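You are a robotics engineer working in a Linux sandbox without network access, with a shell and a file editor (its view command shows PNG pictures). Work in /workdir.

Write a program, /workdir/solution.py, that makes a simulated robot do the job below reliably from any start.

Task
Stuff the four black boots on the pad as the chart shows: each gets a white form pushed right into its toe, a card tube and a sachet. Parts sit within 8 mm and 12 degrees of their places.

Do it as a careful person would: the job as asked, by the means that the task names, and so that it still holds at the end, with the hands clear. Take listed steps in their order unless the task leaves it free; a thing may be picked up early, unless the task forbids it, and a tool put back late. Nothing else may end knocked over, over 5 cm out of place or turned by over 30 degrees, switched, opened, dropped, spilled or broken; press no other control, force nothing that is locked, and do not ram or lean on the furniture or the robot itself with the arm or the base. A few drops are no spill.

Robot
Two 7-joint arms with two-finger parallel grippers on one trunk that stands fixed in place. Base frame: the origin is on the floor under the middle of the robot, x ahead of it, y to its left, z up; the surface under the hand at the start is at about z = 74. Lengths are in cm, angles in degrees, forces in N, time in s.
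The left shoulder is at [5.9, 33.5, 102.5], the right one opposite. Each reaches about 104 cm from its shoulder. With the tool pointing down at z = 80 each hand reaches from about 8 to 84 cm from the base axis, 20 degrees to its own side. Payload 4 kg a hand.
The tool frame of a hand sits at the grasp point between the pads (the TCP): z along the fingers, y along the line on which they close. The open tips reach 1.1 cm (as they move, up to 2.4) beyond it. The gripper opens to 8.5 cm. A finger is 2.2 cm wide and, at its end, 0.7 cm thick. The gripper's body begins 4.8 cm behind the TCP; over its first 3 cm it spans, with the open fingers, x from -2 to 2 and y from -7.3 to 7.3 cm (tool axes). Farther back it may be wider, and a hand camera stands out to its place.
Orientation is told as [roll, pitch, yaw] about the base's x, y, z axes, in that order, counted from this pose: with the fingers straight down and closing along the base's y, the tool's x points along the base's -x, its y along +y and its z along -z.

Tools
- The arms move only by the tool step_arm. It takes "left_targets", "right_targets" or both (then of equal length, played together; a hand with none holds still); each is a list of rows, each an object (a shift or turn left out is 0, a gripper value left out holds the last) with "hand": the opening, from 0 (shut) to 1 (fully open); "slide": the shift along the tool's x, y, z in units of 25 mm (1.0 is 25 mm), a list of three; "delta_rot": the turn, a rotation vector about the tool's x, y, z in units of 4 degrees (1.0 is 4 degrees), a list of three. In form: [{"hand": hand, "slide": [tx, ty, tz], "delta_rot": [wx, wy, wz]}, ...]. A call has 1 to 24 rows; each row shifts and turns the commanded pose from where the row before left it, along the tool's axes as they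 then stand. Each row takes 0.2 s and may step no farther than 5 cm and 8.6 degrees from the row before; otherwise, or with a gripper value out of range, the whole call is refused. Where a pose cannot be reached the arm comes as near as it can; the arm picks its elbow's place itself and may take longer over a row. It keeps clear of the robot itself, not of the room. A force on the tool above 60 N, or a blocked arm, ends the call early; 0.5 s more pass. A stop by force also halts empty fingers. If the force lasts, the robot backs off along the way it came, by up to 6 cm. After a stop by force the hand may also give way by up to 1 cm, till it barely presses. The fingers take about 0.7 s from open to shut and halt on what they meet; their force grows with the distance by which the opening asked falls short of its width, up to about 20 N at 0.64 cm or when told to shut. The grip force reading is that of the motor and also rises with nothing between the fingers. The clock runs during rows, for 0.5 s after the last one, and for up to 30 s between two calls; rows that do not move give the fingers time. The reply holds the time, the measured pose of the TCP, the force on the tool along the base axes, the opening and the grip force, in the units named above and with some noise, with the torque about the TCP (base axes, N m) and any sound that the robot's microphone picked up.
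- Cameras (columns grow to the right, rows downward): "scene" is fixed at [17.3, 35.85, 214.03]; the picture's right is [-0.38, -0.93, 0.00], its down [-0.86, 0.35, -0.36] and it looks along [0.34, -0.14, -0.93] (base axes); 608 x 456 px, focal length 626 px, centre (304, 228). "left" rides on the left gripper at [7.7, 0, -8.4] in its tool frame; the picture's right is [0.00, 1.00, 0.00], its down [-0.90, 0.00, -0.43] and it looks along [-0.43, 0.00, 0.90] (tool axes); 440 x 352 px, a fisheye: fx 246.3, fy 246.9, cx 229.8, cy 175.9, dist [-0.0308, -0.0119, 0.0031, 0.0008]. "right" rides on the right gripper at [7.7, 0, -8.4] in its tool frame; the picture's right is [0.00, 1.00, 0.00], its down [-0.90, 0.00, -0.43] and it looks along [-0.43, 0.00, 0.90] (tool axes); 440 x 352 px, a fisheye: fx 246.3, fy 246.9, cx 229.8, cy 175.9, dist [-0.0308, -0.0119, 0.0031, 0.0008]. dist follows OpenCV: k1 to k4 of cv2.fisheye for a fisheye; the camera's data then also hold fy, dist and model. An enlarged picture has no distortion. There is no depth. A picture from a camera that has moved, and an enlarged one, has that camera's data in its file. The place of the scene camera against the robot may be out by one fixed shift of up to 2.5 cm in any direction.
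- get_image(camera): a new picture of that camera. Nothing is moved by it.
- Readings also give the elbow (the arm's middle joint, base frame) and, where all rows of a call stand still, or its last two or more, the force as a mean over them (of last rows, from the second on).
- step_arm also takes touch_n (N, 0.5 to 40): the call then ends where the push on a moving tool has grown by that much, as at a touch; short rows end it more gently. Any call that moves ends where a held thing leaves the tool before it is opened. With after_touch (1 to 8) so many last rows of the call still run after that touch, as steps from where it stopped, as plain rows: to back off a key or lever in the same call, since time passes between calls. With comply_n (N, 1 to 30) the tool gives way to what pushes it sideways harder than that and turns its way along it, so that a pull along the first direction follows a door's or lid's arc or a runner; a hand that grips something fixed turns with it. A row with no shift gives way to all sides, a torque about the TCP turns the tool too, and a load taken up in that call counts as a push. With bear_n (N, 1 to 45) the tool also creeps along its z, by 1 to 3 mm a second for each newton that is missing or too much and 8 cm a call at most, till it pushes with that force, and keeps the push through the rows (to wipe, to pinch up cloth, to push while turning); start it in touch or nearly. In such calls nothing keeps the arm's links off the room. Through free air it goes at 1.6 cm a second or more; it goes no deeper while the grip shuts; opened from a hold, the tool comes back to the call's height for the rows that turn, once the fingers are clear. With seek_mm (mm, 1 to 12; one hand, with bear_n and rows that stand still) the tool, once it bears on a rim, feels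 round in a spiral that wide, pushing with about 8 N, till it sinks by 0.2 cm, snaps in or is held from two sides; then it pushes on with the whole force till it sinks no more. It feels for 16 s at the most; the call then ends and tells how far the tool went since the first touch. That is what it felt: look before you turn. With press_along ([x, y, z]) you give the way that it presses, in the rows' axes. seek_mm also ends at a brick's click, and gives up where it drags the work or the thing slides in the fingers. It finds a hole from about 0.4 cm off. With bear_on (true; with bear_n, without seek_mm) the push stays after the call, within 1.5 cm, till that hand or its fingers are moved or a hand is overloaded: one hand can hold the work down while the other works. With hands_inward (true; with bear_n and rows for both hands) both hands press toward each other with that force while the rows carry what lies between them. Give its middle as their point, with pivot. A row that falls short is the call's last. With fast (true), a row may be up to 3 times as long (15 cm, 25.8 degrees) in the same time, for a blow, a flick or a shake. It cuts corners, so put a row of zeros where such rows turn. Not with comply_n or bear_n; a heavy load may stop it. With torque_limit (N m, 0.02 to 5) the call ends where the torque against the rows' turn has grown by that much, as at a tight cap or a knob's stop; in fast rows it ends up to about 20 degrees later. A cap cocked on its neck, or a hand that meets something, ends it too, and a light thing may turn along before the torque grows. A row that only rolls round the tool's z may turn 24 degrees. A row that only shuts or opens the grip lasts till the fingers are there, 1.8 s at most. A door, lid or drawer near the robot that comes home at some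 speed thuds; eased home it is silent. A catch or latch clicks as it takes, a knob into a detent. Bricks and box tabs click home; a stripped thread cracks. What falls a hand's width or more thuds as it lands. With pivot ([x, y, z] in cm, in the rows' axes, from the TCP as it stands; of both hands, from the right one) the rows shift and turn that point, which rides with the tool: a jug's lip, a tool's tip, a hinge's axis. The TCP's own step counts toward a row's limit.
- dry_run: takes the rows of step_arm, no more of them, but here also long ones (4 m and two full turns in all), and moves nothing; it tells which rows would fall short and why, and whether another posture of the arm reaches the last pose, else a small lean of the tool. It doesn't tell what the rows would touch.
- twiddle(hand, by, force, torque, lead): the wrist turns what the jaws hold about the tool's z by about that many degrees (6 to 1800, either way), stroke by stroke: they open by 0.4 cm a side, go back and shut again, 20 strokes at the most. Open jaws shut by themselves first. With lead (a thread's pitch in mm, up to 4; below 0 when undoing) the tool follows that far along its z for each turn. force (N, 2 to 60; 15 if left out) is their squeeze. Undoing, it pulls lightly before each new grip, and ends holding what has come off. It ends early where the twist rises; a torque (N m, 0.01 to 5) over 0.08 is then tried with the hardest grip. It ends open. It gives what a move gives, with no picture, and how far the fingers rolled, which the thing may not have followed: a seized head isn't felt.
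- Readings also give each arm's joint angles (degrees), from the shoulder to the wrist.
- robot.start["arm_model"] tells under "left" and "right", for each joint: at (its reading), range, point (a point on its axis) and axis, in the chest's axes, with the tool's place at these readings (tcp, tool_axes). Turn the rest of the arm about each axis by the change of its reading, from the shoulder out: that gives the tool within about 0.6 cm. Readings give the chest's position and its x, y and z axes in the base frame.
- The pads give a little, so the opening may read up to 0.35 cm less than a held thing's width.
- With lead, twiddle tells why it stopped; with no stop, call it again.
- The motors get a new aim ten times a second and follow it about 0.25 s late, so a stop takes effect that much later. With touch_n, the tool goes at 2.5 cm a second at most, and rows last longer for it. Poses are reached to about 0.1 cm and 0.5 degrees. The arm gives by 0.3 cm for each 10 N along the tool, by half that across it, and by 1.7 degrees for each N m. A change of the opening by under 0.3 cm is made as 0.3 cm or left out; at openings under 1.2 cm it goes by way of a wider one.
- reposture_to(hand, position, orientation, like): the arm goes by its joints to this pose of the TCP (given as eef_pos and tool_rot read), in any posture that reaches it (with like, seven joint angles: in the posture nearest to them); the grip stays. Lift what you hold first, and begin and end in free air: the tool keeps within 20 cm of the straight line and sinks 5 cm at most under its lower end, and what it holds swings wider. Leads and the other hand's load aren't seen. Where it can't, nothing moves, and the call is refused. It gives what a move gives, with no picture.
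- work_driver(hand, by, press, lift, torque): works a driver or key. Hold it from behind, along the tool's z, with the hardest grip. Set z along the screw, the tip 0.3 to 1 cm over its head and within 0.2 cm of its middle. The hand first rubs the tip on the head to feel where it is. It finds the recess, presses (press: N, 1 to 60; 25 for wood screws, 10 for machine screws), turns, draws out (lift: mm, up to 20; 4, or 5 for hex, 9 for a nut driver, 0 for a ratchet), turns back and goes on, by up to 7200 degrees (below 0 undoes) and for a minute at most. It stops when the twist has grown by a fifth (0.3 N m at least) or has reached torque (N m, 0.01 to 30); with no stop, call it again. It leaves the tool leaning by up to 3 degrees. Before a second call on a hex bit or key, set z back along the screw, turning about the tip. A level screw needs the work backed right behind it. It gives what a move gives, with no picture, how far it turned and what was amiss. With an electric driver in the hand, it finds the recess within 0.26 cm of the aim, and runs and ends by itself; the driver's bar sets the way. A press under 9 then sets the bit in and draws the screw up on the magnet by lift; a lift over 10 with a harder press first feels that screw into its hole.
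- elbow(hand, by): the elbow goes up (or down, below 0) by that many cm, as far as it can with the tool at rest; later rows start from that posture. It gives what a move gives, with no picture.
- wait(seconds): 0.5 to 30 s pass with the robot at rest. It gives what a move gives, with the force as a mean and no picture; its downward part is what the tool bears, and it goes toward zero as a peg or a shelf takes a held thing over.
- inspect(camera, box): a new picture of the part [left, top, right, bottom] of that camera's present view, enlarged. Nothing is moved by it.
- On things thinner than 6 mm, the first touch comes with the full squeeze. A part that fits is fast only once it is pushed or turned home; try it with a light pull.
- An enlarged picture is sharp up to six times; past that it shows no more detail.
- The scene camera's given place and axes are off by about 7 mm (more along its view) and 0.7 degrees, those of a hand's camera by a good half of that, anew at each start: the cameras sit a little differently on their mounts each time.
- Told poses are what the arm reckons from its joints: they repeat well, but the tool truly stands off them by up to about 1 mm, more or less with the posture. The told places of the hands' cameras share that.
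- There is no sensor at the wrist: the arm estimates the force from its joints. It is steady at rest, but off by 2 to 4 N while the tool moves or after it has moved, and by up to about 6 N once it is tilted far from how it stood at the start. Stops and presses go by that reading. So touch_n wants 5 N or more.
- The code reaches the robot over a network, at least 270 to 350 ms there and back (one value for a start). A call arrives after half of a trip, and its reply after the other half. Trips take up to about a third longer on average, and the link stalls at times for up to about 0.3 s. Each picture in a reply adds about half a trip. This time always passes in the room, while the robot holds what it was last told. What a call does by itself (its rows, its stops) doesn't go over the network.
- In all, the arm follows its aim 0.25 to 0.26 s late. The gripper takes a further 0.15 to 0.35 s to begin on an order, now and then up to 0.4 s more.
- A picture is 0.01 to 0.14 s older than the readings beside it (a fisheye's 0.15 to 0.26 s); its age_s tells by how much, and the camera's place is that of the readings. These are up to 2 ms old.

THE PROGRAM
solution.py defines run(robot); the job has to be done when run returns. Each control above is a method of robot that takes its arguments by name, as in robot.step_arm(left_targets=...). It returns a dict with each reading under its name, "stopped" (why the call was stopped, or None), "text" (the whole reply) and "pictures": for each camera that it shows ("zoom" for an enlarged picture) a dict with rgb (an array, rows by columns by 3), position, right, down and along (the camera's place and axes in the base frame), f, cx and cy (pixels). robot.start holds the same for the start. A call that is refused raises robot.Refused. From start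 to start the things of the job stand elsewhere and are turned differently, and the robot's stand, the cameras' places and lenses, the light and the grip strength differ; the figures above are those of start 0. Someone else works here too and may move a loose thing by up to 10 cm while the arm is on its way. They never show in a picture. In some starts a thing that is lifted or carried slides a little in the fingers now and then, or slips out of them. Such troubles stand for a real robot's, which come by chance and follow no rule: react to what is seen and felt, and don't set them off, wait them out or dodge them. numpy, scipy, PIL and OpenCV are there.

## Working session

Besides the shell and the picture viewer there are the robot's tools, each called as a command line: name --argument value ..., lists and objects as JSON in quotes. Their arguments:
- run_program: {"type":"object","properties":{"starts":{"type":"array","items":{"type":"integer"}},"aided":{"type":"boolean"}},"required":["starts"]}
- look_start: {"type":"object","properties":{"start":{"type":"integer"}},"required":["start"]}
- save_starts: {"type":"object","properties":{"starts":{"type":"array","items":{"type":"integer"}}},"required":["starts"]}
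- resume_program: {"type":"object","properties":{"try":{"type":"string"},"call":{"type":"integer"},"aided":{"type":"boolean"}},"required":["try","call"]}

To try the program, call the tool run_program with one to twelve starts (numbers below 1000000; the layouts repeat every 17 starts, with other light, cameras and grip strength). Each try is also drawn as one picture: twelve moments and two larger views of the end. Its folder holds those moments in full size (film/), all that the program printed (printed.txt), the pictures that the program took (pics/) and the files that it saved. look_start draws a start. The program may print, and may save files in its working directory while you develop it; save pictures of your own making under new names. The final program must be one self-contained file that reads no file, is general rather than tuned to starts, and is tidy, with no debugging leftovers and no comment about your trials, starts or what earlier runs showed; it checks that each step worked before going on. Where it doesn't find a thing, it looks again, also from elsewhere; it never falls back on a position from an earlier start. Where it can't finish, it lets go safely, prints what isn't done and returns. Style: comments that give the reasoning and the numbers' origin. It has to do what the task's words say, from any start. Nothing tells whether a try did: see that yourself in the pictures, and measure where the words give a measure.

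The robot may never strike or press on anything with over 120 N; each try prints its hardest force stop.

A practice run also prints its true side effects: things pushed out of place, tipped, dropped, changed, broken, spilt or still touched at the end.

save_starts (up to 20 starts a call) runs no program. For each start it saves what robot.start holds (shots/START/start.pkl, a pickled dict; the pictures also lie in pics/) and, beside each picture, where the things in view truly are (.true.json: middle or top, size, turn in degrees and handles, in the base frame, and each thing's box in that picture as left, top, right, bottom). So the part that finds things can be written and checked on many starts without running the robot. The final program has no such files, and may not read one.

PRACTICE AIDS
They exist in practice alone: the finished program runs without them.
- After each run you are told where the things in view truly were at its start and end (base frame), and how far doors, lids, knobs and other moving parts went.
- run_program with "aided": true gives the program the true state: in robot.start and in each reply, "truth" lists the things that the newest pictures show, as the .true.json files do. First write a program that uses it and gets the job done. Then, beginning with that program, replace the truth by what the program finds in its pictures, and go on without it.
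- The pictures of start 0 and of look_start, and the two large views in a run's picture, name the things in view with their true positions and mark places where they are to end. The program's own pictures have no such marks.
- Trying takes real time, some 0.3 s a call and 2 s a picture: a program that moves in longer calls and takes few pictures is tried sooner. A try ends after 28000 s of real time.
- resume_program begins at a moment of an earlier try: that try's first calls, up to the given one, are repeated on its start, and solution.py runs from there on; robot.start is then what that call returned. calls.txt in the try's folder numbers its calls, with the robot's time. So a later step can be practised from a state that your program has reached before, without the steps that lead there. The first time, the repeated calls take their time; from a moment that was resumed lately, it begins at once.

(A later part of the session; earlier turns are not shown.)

View /workdir/v/s0.png

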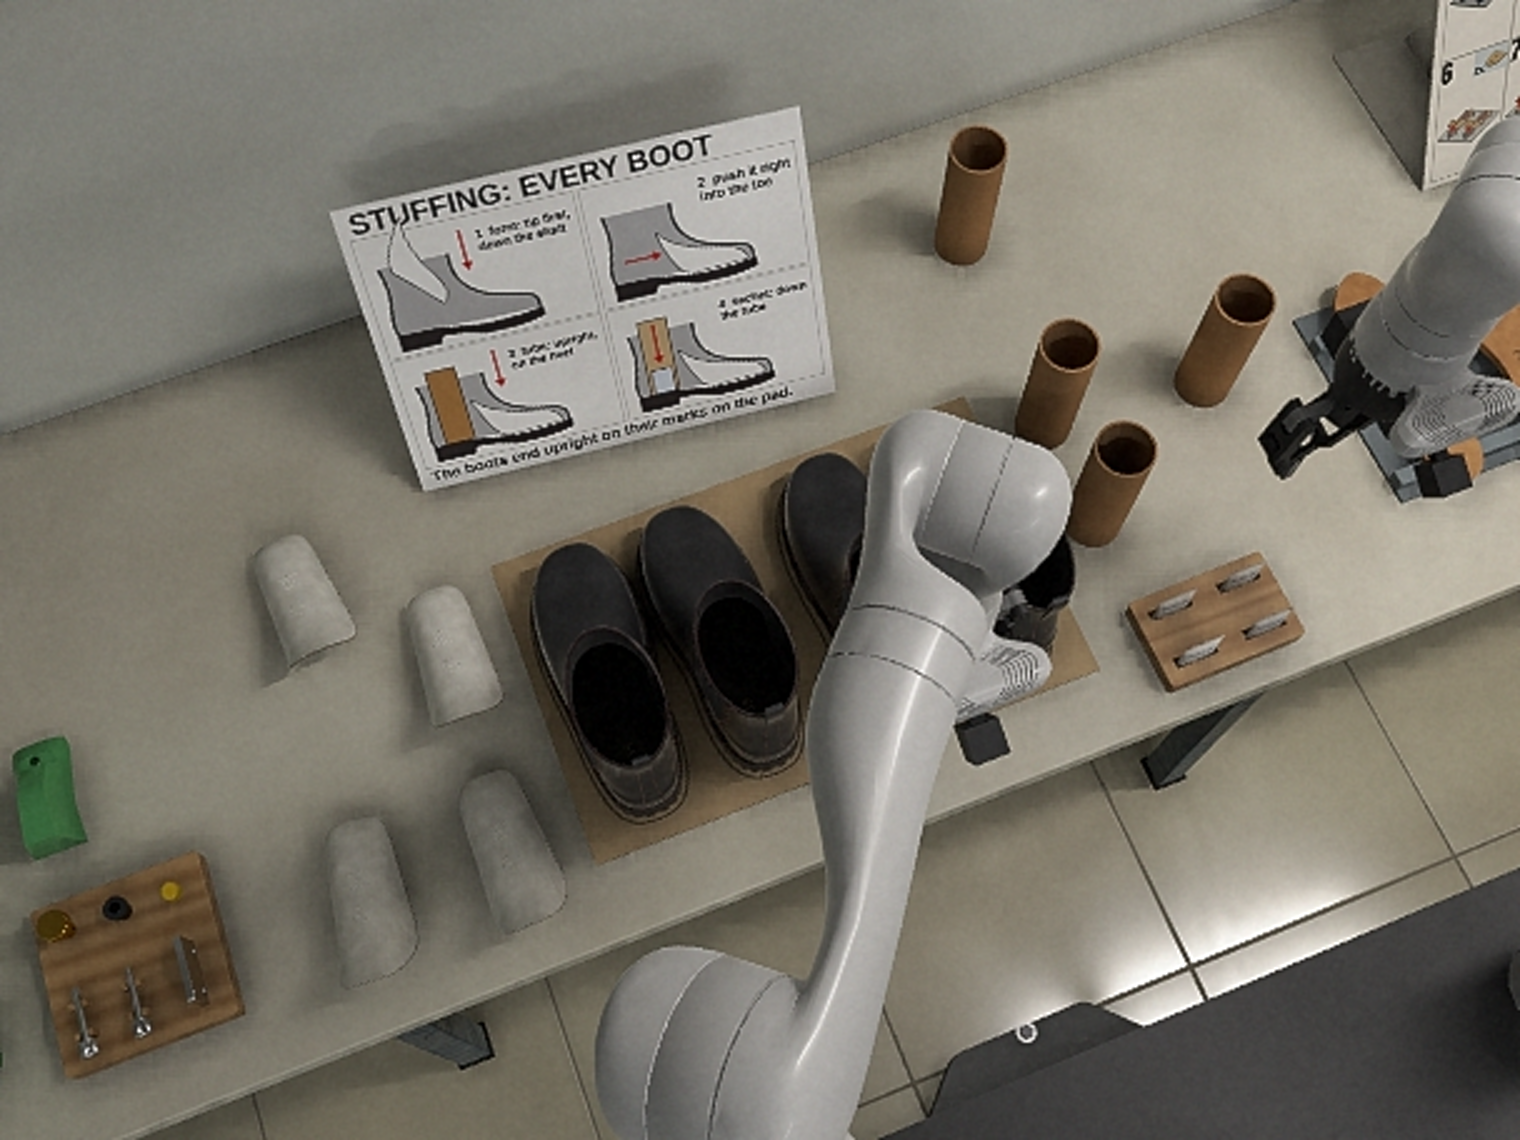

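View /workdir/v/m0.png

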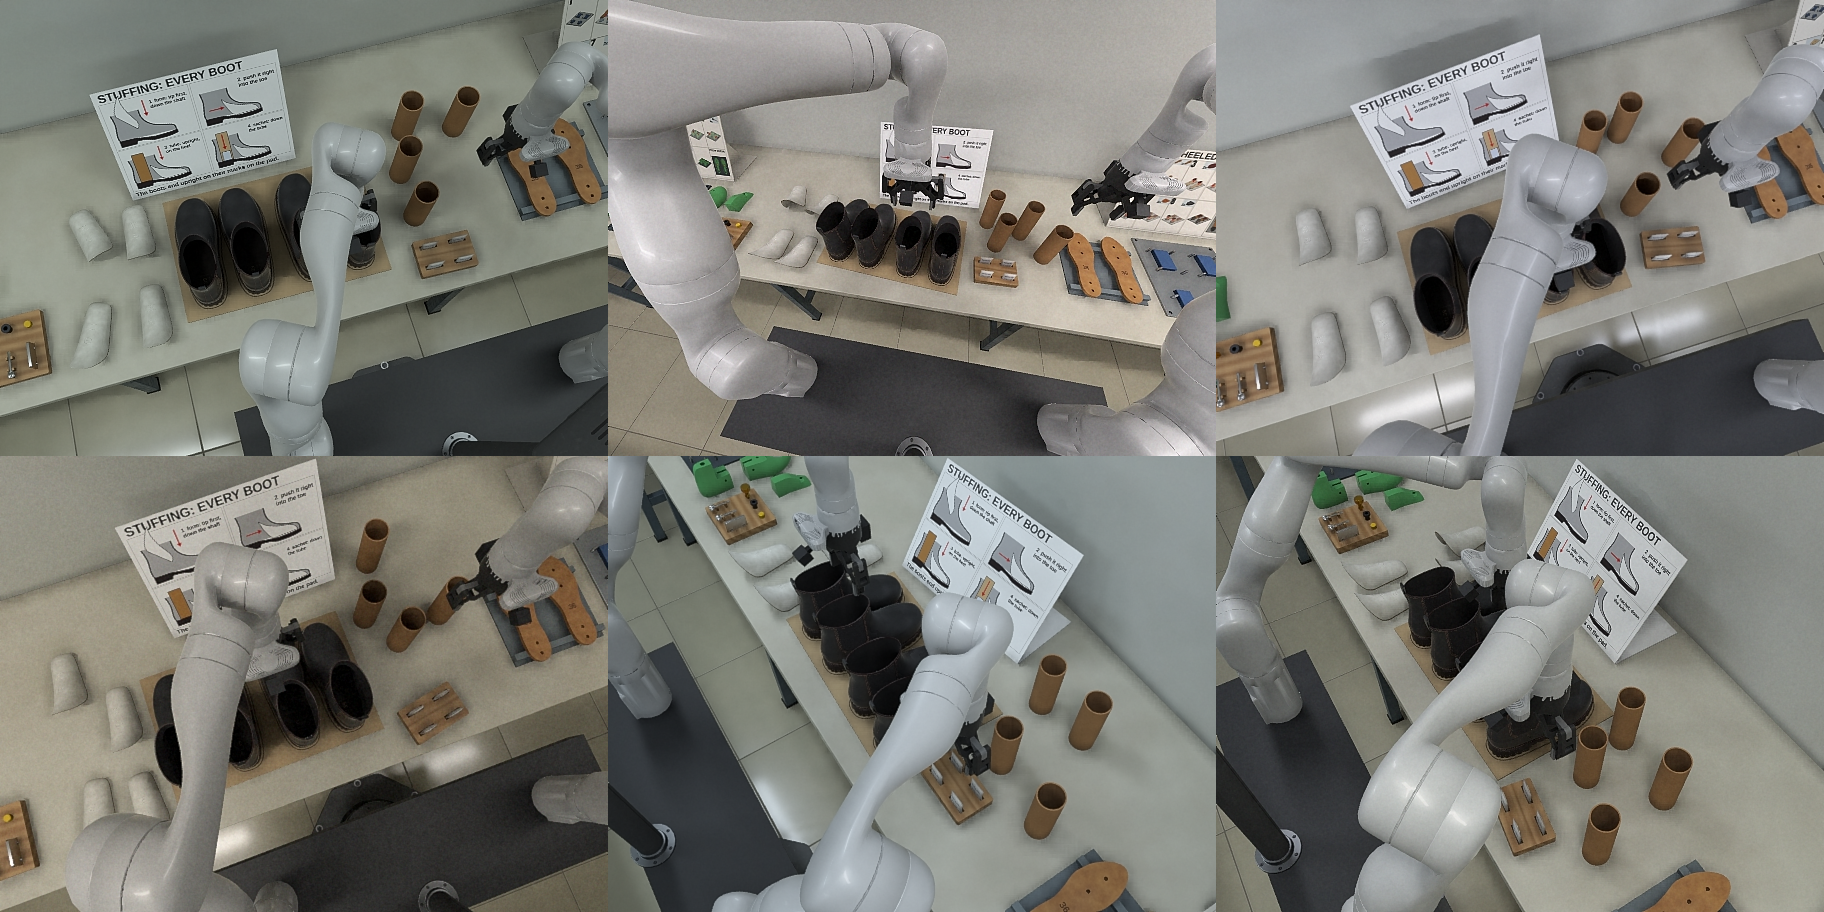

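View /workdir/v/m1.png

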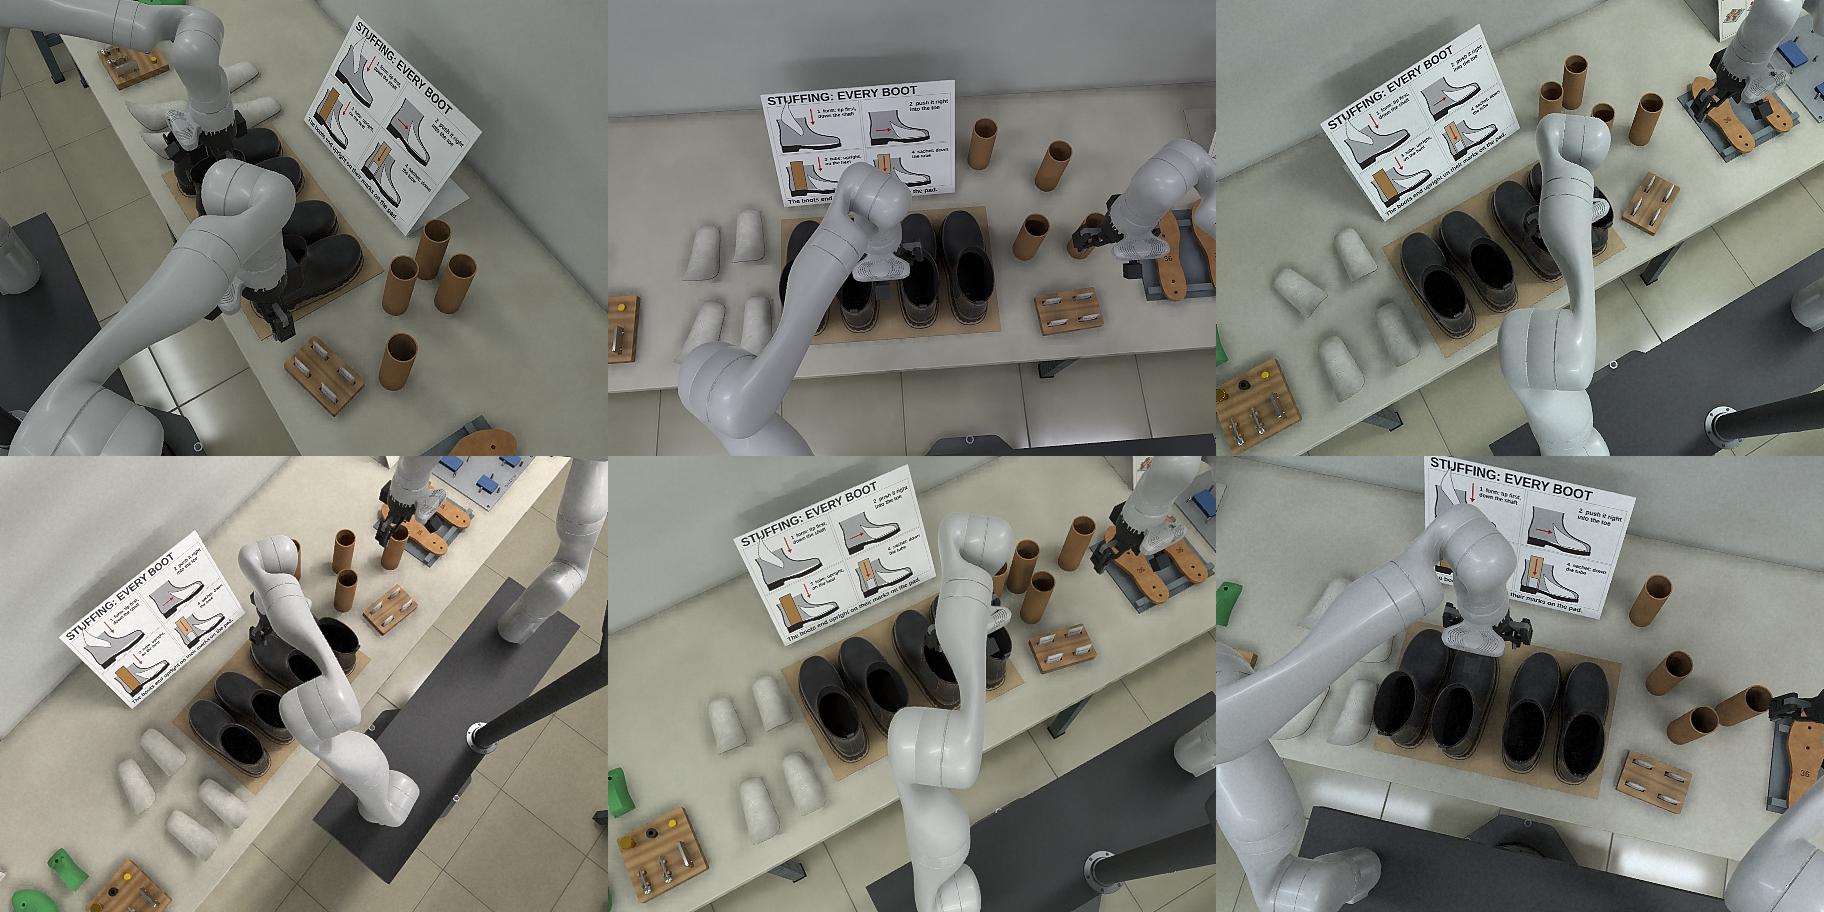

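View /workdir/v/m2.png

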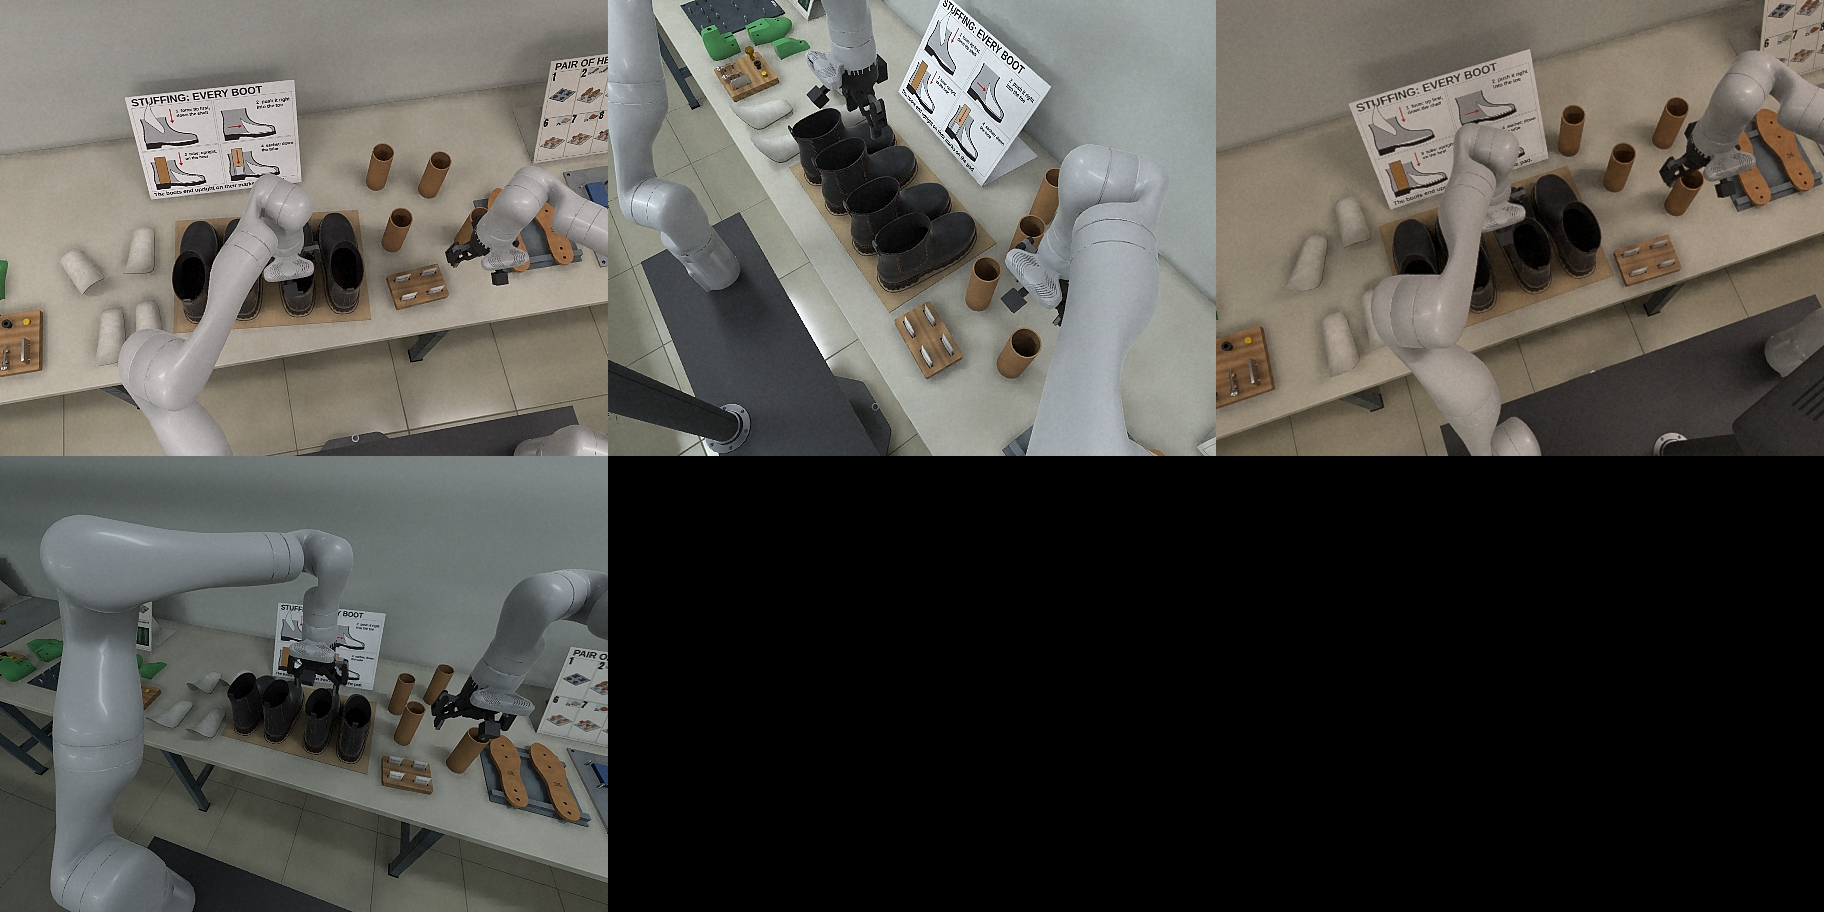

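look_start --start 14

```text
t: 0.0
left_eef_pos: [46.29, 28.54, 104.3]
left_tool_rot: [-0.2, 0.1, 0.2]
left_ft_force: [0.0, 0.0, 0.0]
left_wrist_torque: [0.0, 0.0, 0.0]
left_finger_gap: 8.53
left_finger_force: 0.0
left_joint angles: [-39.5, 29.3, -71.5, 89.3, 27.7, 81.7, 145.9]
left_elbow: [20.81, 46.48, 139.5]
right_eef_pos: [51.1, -18.58, 100.49]
right_tool_rot: [-0.1, -0.1, 0.0]
right_ft_force: [0.0, 0.0, 0.0]
right_wrist_torque: [0.0, 0.0, 0.0]
right_finger_gap: 8.53
right_finger_force: 0.0
right_joint angles: [-11.6, 32.4, -49.3, 81.8, 24.7, 76.9, 141.2]
right_elbow: [27.51, -38.19, 138.29]
chest position: [-0.0, -0.01, 102.48]
chest axes: [[1.0, 0.0, 0.0], [0.0, 1.0, 0.0], [0.0, 0.0, 1.0]]
pictures: runs/002_start14/pics/000_scene.png, runs/002_start14/pics/000_right.png, runs/002_start14/pics/000_left.png
```

View /workdir/runs/002_start14/pics/000_scene.png

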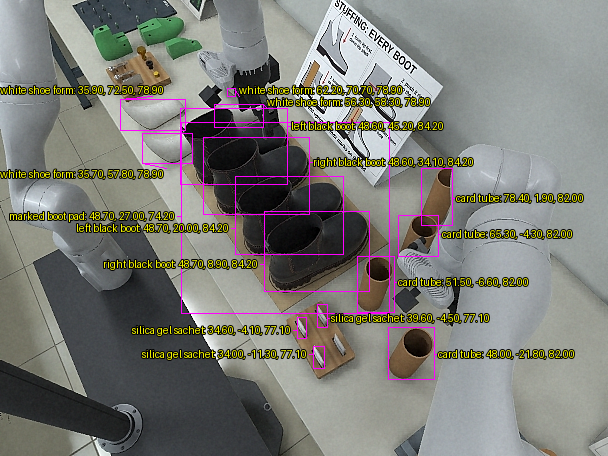

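```bash
cd /workdir; cat > lib.py <<'E'
import numpy as np, cv2, pickle, json
from scipy.spatial.transform import Rotation as Rot
R0=np.diag([-1.,1.,-1.])
def rpy(r=0,p=0,y=0): return Rot.from_euler('xyz',[r,p,y],degrees=True).as_matrix()@R0
def to_rpy(R): return Rot.from_matrix(R@R0).as_euler('xyz',degrees=True)
def rot(axis,deg):
    a=np.array(axis,float); return Rot.from_rotvec(a/np.linalg.norm(a)*np.radians(deg)).as_matrix()
class Bot:
    def __init__(s,robot):
        s.r=robot; s.last=robot.start; s.n=0; s.log=[]
    def pose(s,h):
        return np.array(s.last[h+'_eef_pos'],float), rpy(*s.last[h+'_tool_rot'])
    def rows(s,h,way,step=4.0,turn=7.5,hand=None,start=None):
        p,R=start or s.pose(h); rows=[]
        for q,S in way:
            q=np.array(q,float)
            rv=Rot.from_matrix(R.T@S).as_rotvec()
            n=max(1,int(np.ceil(max(np.linalg.norm(q-p)/step,np.degrees(np.linalg.norm(rv))/turn))))
            d=(q-p)/n; dR=Rot.from_rotvec(rv/n).as_matrix()
            for i in range(n):
                row={'slide':(R.T@d/2.5).tolist(),'delta_rot':(np.degrees(rv)/n/4).tolist()}
                if hand is not None: row['hand']=hand
                rows.append(row); R=R@dR
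            p=q;R=S
        return rows
    def play(s,h,rows,**kw):
        for i in range(0,len(rows),24):
            s.last=s.r.step_arm(**{h+'_targets':rows[i:i+24]},**kw)
            if s.last['stopped']:
                print('STOP',s.last['stopped']); break
        return s.last
    def path(s,h,way,step=4.0,turn=7.5,hand=None,**kw):
        return s.play(h,s.rows(h,way,step,turn,hand),**kw)
    def go(s,h,p,R=None,step=4.0,turn=7.5,hand=None,**kw):
        if R is None: R=s.pose(h)[1]
        s.path(h,[(p,R)],step,turn,hand,**kw)
        q,S=s.pose(h)
        e=np.linalg.norm(q-p); a=np.degrees(Rot.from_matrix(S.T@R).magnitude())
        if e>0.3 or a>1: print('  off',h,np.round(p,1),np.round(q-p,2),round(a,1))
        return s.last
    def grip(s,h,v):
        s.last=s.r.step_arm(**{h+'_targets':[{'hand':v}]}); return s.last
    def st(s,h,tag=''):
        l=s.last; print(tag,'t',l['t'],h,l[h+'_eef_pos'],l[h+'_tool_rot'],'F',l[h+'_ft_force'],'T',l[h+'_wrist_torque'],'gap',l[h+'_finger_gap'],l[h+'_finger_force'],l['stopped'])
    def save(s,name,rep,key):
        p=dict(rep['pictures'][key]); p['truth']=rep.get('truth'); p['read']={k:v for k,v in s.last.items() if k not in('pictures','text','truth','arm_model')}
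        pickle.dump(p,open(name+'.pkl','wb')); cv2.imwrite(name+'.png',p['rgb'][...,::-1]); return p
    def pic(s,cam,name):
        return s.save(name,s.r.get_image(camera=cam),cam)
    def zoom(s,cam,box,name):
        return s.save(name,s.r.inspect(camera=cam,box=[int(v) for v in box]),'zoom')
def project(c,P):
    P=np.asarray(P,float); d=P-np.asarray(c['position'])
    x=d@np.asarray(c['right']); y=d@np.asarray(c['down']); z=d@np.asarray(c['along'])
    if c.get('model')=='fisheye':
        r=np.hypot(x,y)+1e-9; t=np.arctan2(r,z); k=c['dist']; td=t*(1+k[0]*t**2+k[1]*t**4+k[2]*t**6+k[3]*t**8)
        return np.stack([c['cx']+c['f']*td*x/r,c['cy']+c['fy']*td*y/r],-1)
    return np.stack([c['cx']+c['f']*x/z,c['cy']+c.get('fy',c['f'])*y/z],-1)
def ray(c,uv):
    uv=np.asarray(uv,float); x=(uv[...,0]-c['cx'])/c['f']; y=(uv[...,1]-c['cy'])/c.get('fy',c['f'])
    if c.get('model')=='fisheye':
        td=np.hypot(x,y)+1e-9; t=td.copy(); k=c['dist']
        for _ in range(8): t=td/(1+k[0]*t**2+k[1]*t**4+k[2]*t**6+k[3]*t**8)
        x,y,z=np.sin(t)*x/td,np.sin(t)*y/td,np.cos(t)
    else: z=np.ones_like(x)
    d=x[...,None]*c['right']+y[...,None]*c['down']+z[...,None]*c['along']
    return d/np.linalg.norm(d,axis=-1,keepdims=True)
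def look_pose(cam_pos,target,up=(0,0,1),flip=False):
    """tool pose that puts the hand camera at cam_pos looking at target (picture's down = -up unless flip)"""
    a=np.array(target,float)-cam_pos; a/=np.linalg.norm(a)
    d=-np.array(up,float); d-=a*(d@a); d/=np.linalg.norm(d)
    if flip: d=-d
    r=np.cross(d,a)
    Ct=np.array([[0,1,0],[-0.902,0,-0.4315],[-0.4315,0,0.902]]).T
    R=np.stack([r,d,a],1)@Ct.T
    U,_,V=np.linalg.svd(R); R=U@V
    return np.array(cam_pos,float)-R@np.array([7.7,0,-8.4]),R
def box_around(c,P,half):
    u,v=project(c,P); return [u-half*1.25,v-half,u+half*1.25,v+half]
E
cat > solution.py <<'E'
import sys; sys.path.insert(0,'/workdir')
from lib import *
def run(robot):
    b=Bot(robot)
    print(robot.start.keys())
    print(robot.start.get('truth'))
    r=b.go('left',[45,20,115],rpy())
    print(r.keys(), r['pictures'].keys()); print(r['text'])
    b.go('right',[45,-25,115],rpy())
    # chart
    b.go('left',[55,17,112],rpy(0,-25,0)); b.st('left')
    c=b.pic('left','chart')
    b.zoom('left',[120,60,340,236],'chartz')
    b.go('left',[66,17,104],rpy(0,-35,0)); b.st('left')
    c=b.pic('left','chart2')
    b.zoom('left',[120,60,340,236],'chart2z')
    b.go('left',[55,23.5,106],rpy(0,25,0)); b.st('left')
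    b.pic('left','boot_top')
    b.zoom('left',[140,100,320,244],'boot_topz')
    b.go('left',[50,54,106],rpy(0,0,0)); b.st('left')
    b.pic('left','forms')
    b.pic('scene','scene1')
    b.go('left',[40,48,90],rpy(0,-30,0)); b.st('left')
    b.pic('left','form_back')
    b.zoom('left',[140,80,320,224],'form_backz')
E
```

```text
(no output)
```

run_program --starts '[0]' --aided true

```text
start 0: the program ran to its end; ended at 21 s after 17 calls; force stops 0; side effects: none; picture: runs/003_start0/film.png
truly, at the start (base frame, cm): marked boot pad middle [62.2, 16.5, 74.2], turned -90.0 degrees; left black boot middle [62.1, 34.7, 84.2], turned 0.0 degrees; right black boot middle [62.1, 23.5, 84.2], turned 0.0 degrees; left black boot middle [62.1, 9.5, 84.2], turned 0.0 degrees; right black boot middle [62.1, -1.7, 84.2], turned 0.0 degrees; white shoe form middle [50.1, 48.1, 78.9], turned 3.0 degrees; card tube middle [60.7, -14.5, 82.0], turned 77.0 degrees; silica gel sachet middle [44.3, -16.7, 77.1], turned -89.0 degrees; white shoe form middle [50.6, 61.2, 78.9], turned -5.0 degrees; card tube middle [70.3, -31.4, 82.0], turned -39.0 degrees; silica gel sachet middle [44.4, -23.9, 77.1], turned -89.0 degrees; white shoe form middle [69.2, 47.6, 78.9], turned -1.0 degrees; card tube middle [71.9, -14.5, 82.0], turned 111.0 degrees; silica gel sachet middle [49.3, -16.6, 77.1], turned -89.0 degrees; white shoe form middle [79.7, 59.1, 78.9], turned 7.0 degrees; card tube middle [94.4, -15.7, 82.0], turned 95.0 degrees
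truly, at the end (base frame, cm): marked boot pad middle [62.2, 16.5, 74.2], turned -90.0 degrees; left black boot middle [62.1, 34.7, 84.2], turned 0.0 degrees; right black boot middle [62.1, 23.5, 84.2], turned 0.0 degrees; left black boot middle [62.1, 9.5, 84.2], turned 0.0 degrees; right black boot middle [62.1, -1.7, 84.2], turned 0.0 degrees; white shoe form middle [50.1, 48.1, 78.9], turned 3.0 degrees; card tube middle [60.7, -14.5, 82.0], turned 77.0 degrees; silica gel sachet middle [44.3, -16.7, 77.1], turned -89.0 degrees; white shoe form middle [50.6, 61.2, 78.9], turned -5.0 degrees; card tube middle [70.3, -31.4, 82.0], turned -39.0 degrees; silica gel sachet middle [44.4, -23.9, 77.1], turned -89.0 degrees; white shoe form middle [69.2, 47.6, 78.9], turned -1.0 degrees; card tube middle [71.9, -14.5, 82.0], turned 111.0 degrees; silica gel sachet middle [49.3, -16.6, 77.1], turned -89.0 degrees; white shoe form middle [79.7, 59.1, 78.9], turned 7.0 degrees; card tube middle [94.4, -15.7, 82.0], turned 95.0 degrees
hite shoe form', 'centre': [69.2, 47.6, 78.9], 'size': [15.5, 6.9, 10.0], 'yaw': -1.0, 'tilt': 3, 'foot_top_z': [73.4, 84.3]}, {'name': 'card tube', 'centre': [71.9, -14.5, 82.0], 'size': [5.6, 5.6, 16.0], 'yaw': 111.0, 'tilt': 0, 'foot_top_z': [74.0, 90.0]}, {'name': 'silica gel sachet', 'centre': [49.3, -16.6, 77.1], 'size': [4.0, 0.8, 5.2], 'yaw': -89.0, 'tilt': 0, 'foot_top_z': [74.5, 79.7]}, {'name': 'white shoe form', 'centre': [79.7, 59.1, 78.9], 'size': [15.5, 6.9, 10.0], 'yaw': 7.0, 'tilt': 3, 'foot_top_z': [73.4, 84.3]}, {'name': 'card tube', 'centre': [94.4, -15.7, 82.0], 'size': [5.6, 5.6, 16.0], 'yaw': 95.0, 'tilt': 0, 'foot_top_z': [74.0, 90.0]}]
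dict_keys(['stopped', 'text', 't', 'left_eef_pos', 'left_tool_rot', 'left_ft_force', 'left_wrist_torque', 'left_finger_gap', 'left_finger_force', 'left_joint angles', 'left_elbow', 'right_eef_pos', 'right_tool_rot', 'right_ft_force', 'right_wrist_torque', 'right_finger_gap', 'right_finger_force', 'right_joint angles', 'right_elbow', "left joints allow a turn about the tool's z of", 'chest position', 'chest axes', 'truth', 'pictures']) dict_keys([])
t: 1.3
left_eef_pos: [44.98, 20.01, 115.07]
left_tool_rot: [-0.2, -0.1, 0.1]
left_ft_force: [-1.5, -0.8, -0.6]
left_wrist_torque: [0.25, -0.47, -0.11]
left_finger_gap: 8.52
left_finger_force: 0.0
left_joint angles: [-17.3, 20.5, -54.9, 70.6, 16.7, 96.7, 146.1]
left_elbow: [19.41, 38.01, 142.1]
right_eef_pos: [49.29, -22.8, 106.48]
right_tool_rot: [0.0, -0.1, 0.0]
right_ft_force: [0.2, 0.0, -0.2]
right_wrist_torque: [0.08, 0.06, -0.02]
right_finger_gap: 8.52
right_finger_force: 0.0
right_joint angles: [-24.1, 30.4, -63.1, 79.1, 26.9, 86.5, 142.8]
right_elbow: [24.6, -42.32, 139.1]
left joints allow a turn about the tool's z of: [60.0, -340.0]
chest position: [-0.0, 0.0, 102.49]
chest axes: [[1.0, 0.0, 0.0], [0.0, 1.0, 0.0], [0.0, 0.0, 1.0]]
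 t 4.5 left [54.95, 17.02, 112.02] [-0.2, -24.9, -0.2] F [0.0, -0.5, 1.3] T [-0.05, -0.23, -0.14] gap 8.52 0.1 None
 t 7.5 left [66.07, 17.02, 103.92] [0.3, -34.8, 0.1] F [-0.9, 0.0, 0.4] T [-0.08, -0.3, -0.24] gap 8.52 0.0 None
  off left [ 55.   23.5 106. ] [ 0.49 -0.3  -0.02] 3.3
 t 11.5 left [55.49, 23.2, 105.98] [-0.1, 21.7, 0.1] F [-1.1, -2.2, 0.5] T [0.43, -0.45, -0.16] gap 8.52 0.0 None
 t 15.8 left [50.14, 53.92, 105.96] [-0.1, 0.0, -0.1] F [-1.7, -0.4, 1.2] T [0.08, -0.39, -0.27] gap 8.52 0.0 None
 t 19.9 left [39.92, 48.18, 90.04] [-0.2, -29.9, 0.1] F [-0.6, -0.2, 1.6] T [-0.03, -0.15, -0.2] gap 8.52 0.1 None
```

```bash
cd /workdir; ls -R runs/003_start0 | head -70; cat runs/003_start0/calls.txt | cut -c1-200
```

```text
runs/003_start0:
boot_top.pkl
boot_top.png
boot_topz.pkl
boot_topz.png
calls.txt
chart.pkl
chart.png
chart2.pkl
chart2.png
chart2z.pkl
chart2z.png
chartz.pkl
chartz.png
film
film.png
form_back.pkl
form_back.png
form_backz.pkl
form_backz.png
forms.pkl
forms.png
pics
printed.txt
scene1.pkl
scene1.png
solution.py

runs/003_start0/film:
00_0s.png
01_0s.png
02_6s.png
03_6s.png
04_6s.png
05_11s.png
06_11s.png
07_17s.png
08_17s.png
09_17s.png
10_21s.png
11_21s.png

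runs/003_start0/pics:
000_left.json
000_left.png
000_right.json
000_right.png
000_scene.json
000_scene.png
004_left.json
004_left.png
005_zoom.json
005_zoom.png
008_left.json
008_left.png
009_zoom.json
009_zoom.png
012_left.json
012_left.png
013_zoom.json
013_zoom.png
015_left.json
015_left.png
016_scene.json
016_scene.png
018_left.json
018_left.png
019_zoom.json
019_zoom.png
1 1.3 s step_arm
2 2.8 s step_arm
3 4.5 s step_arm
4 5.0 s get_image
5 5.5 s inspect
6 7.5 s step_arm
7 8.0 s get_image
8 8.5 s inspect
9 11.5 s step_arm
10 11.8 s get_image
11 12.4 s inspect
12 15.8 s step_arm
13 16.3 s get_image
14 16.9 s get_image
15 19.9 s step_arm
16 20.3 s get_image
17 20.9 s inspect
```

View /workdir/runs/003_start0/film.png

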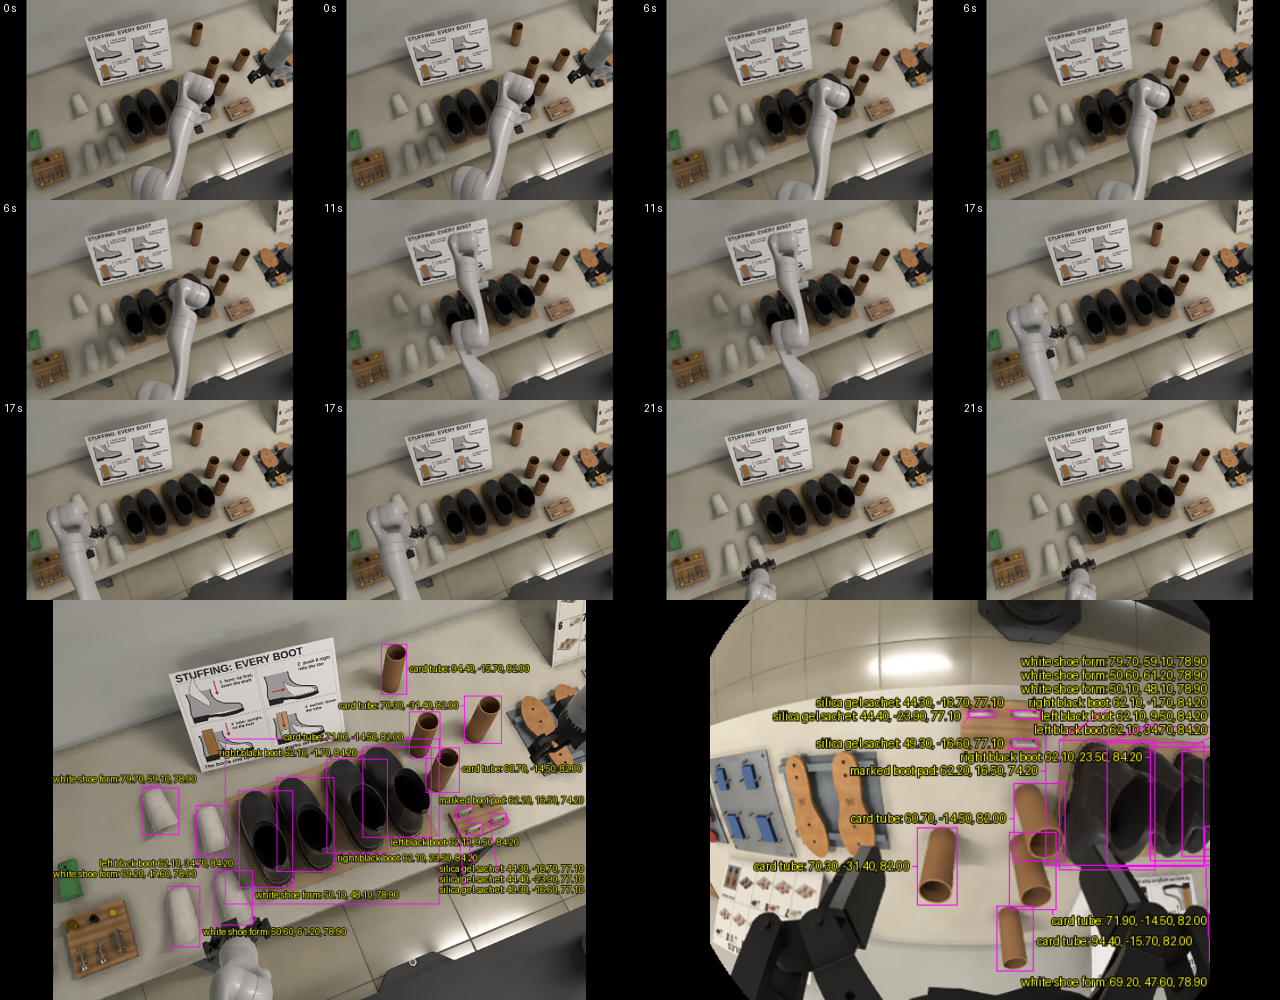

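```bash
cd /workdir; cat > mont.py <<'E'
import sys,cv2,numpy as np,os
# usage: mont.py out cols scale gamma files...
out,cols,sc,g=sys.argv[1],int(sys.argv[2]),float(sys.argv[3]),float(sys.argv[4])
ims=[]
for f in sys.argv[5:]:
    im=cv2.imread(f)
    im=(255*(im/255.)**g).astype(np.uint8)
    im=cv2.resize(im,None,fx=sc,fy=sc,interpolation=cv2.INTER_CUBIC if sc>=1 else cv2.INTER_AREA)
    cv2.putText(im,os.path.basename(f)[:-4],(3,14),0,0.5,(0,255,255),1); ims.append(im)
H=max(i.shape[0] for i in ims);W=max(i.shape[1] for i in ims)
rows=(len(ims)+cols-1)//cols
M=np.zeros((rows*H,cols*W,3),np.uint8)
for k,i in enumerate(ims): M[k//cols*H:k//cols*H+i.shape[0],k%cols*W:k%cols*W+i.shape[1]]=i
cv2.imwrite(out,M)
E
cd runs/003_start0; python3 -c "
import cv2,pickle
for n in ['chartz','chart']: print(cv2.imread(n+'.png').shape,{k:v for k,v in pickle.load(open(n+'.pkl','rb')).items() if k not in('rgb','truth','read')})"; python3 ../../mont.py ../../v/a.png 3 1 0.7 chart.png chart2.png boot_top.png forms.png form_back.png boot_topz.png form_backz.png chart2z.png chartz.png
```

```text
(440, 440, 3) {'position': array([ 44.4 ,  17.09, 116.3 ]), 'right': array([ 0.006 ,  1.    , -0.0061]), 'down': array([0.6351, 0.0009, 0.7724]), 'along': array([ 0.7724, -0.0086, -0.6351]), 'f': 412.9, 'cx': 219.3, 'cy': 279.8, 'age_s': 0.183}
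(352, 440, 3) {'position': array([ 44.42,  17.1 , 116.29]), 'right': array([ 0.0057,  1.    , -0.0061]), 'down': array([0.6353, 0.0011, 0.7722]), 'along': array([ 0.7722, -0.0083, -0.6353]), 'f': 246.3, 'cx': 229.8, 'cy': 175.9, 'fy': 246.9, 'dist': array([-0.0308, -0.0119,  0.0031,  0.0008]), 'model': 'fisheye', 'age_s': 0.165}
```

View /workdir/v/a.png

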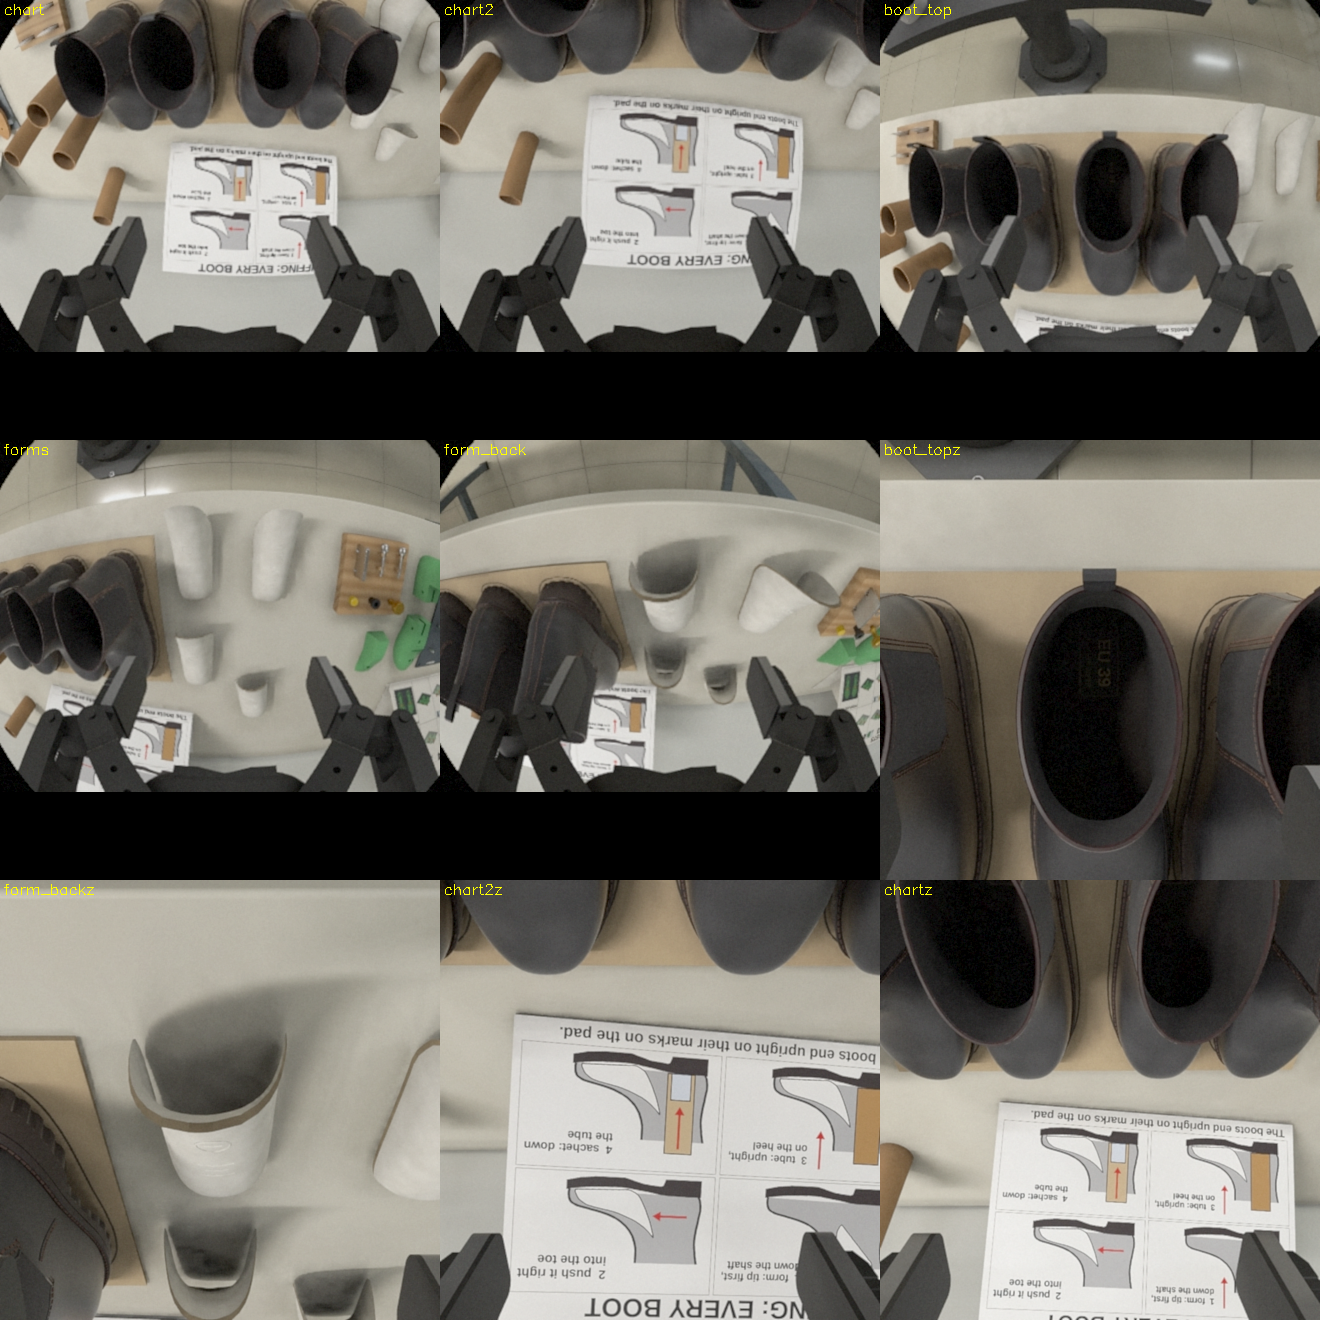

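```bash
cd /workdir; cat > solution.py <<'E'
import sys; sys.path.insert(0,'/workdir')
from lib import *
def view(b,h,cam,tgt,name,half,up=(0,0,1),flip=True,via=None):
    p,R=look_pose(np.array(cam,float),tgt,up,flip)
    if via is not None: b.go(h,p+np.array(via),R)
    b.go(h,p,R); b.st(h,name)
    c=b.pic(h,name)
    b.zoom(h,box_around(c,tgt,half),name+'z')
    return c
def run(robot):
    b=Bot(robot)
    b.go('right',[45,-25,115],rpy())
    b.go('left',[66,17,104],rpy(0,-35,0)); b.st('left')
    c=b.pic('left','chart2')
    for n,(u,v) in {'p4':(212,140),'p3':(318,146),'p2':(205,215),'p1':(310,218)}.items():
        b.zoom('left',[u-50,v-45,u+50,v+45],n)
    b.go('left',[50,54,112],rpy(0,0,0))
    F=[50.6,61.2,78.9]
    view(b,'left',[50.6,61.2,108],F,'f_top',75,up=(1,0,0))
    view(b,'left',[25,61.2,82],F,'f_back',70,via=[0,0,15])
    view(b,'left',[30,61.2,98],F,'f_back2',70)
    b.go('left',[50,65,108],rpy(0,0,0))
    view(b,'left',[46,84,95],F,'f_side2',75,via=[0,0,10])
    F2=[79.7,59.1,78.9]
    b.go('left',[60,70,105],None)
    view(b,'left',[76.7,84,84],F2,'f_side',80,via=[0,0,15])
    b.go('left',[60,65,108],None)
    view(b,'left',[62,68,100],[62.1,34.7,84],'b_side',100)
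    b.pic('scene','scene1')
E
```

```text
(no output)
```

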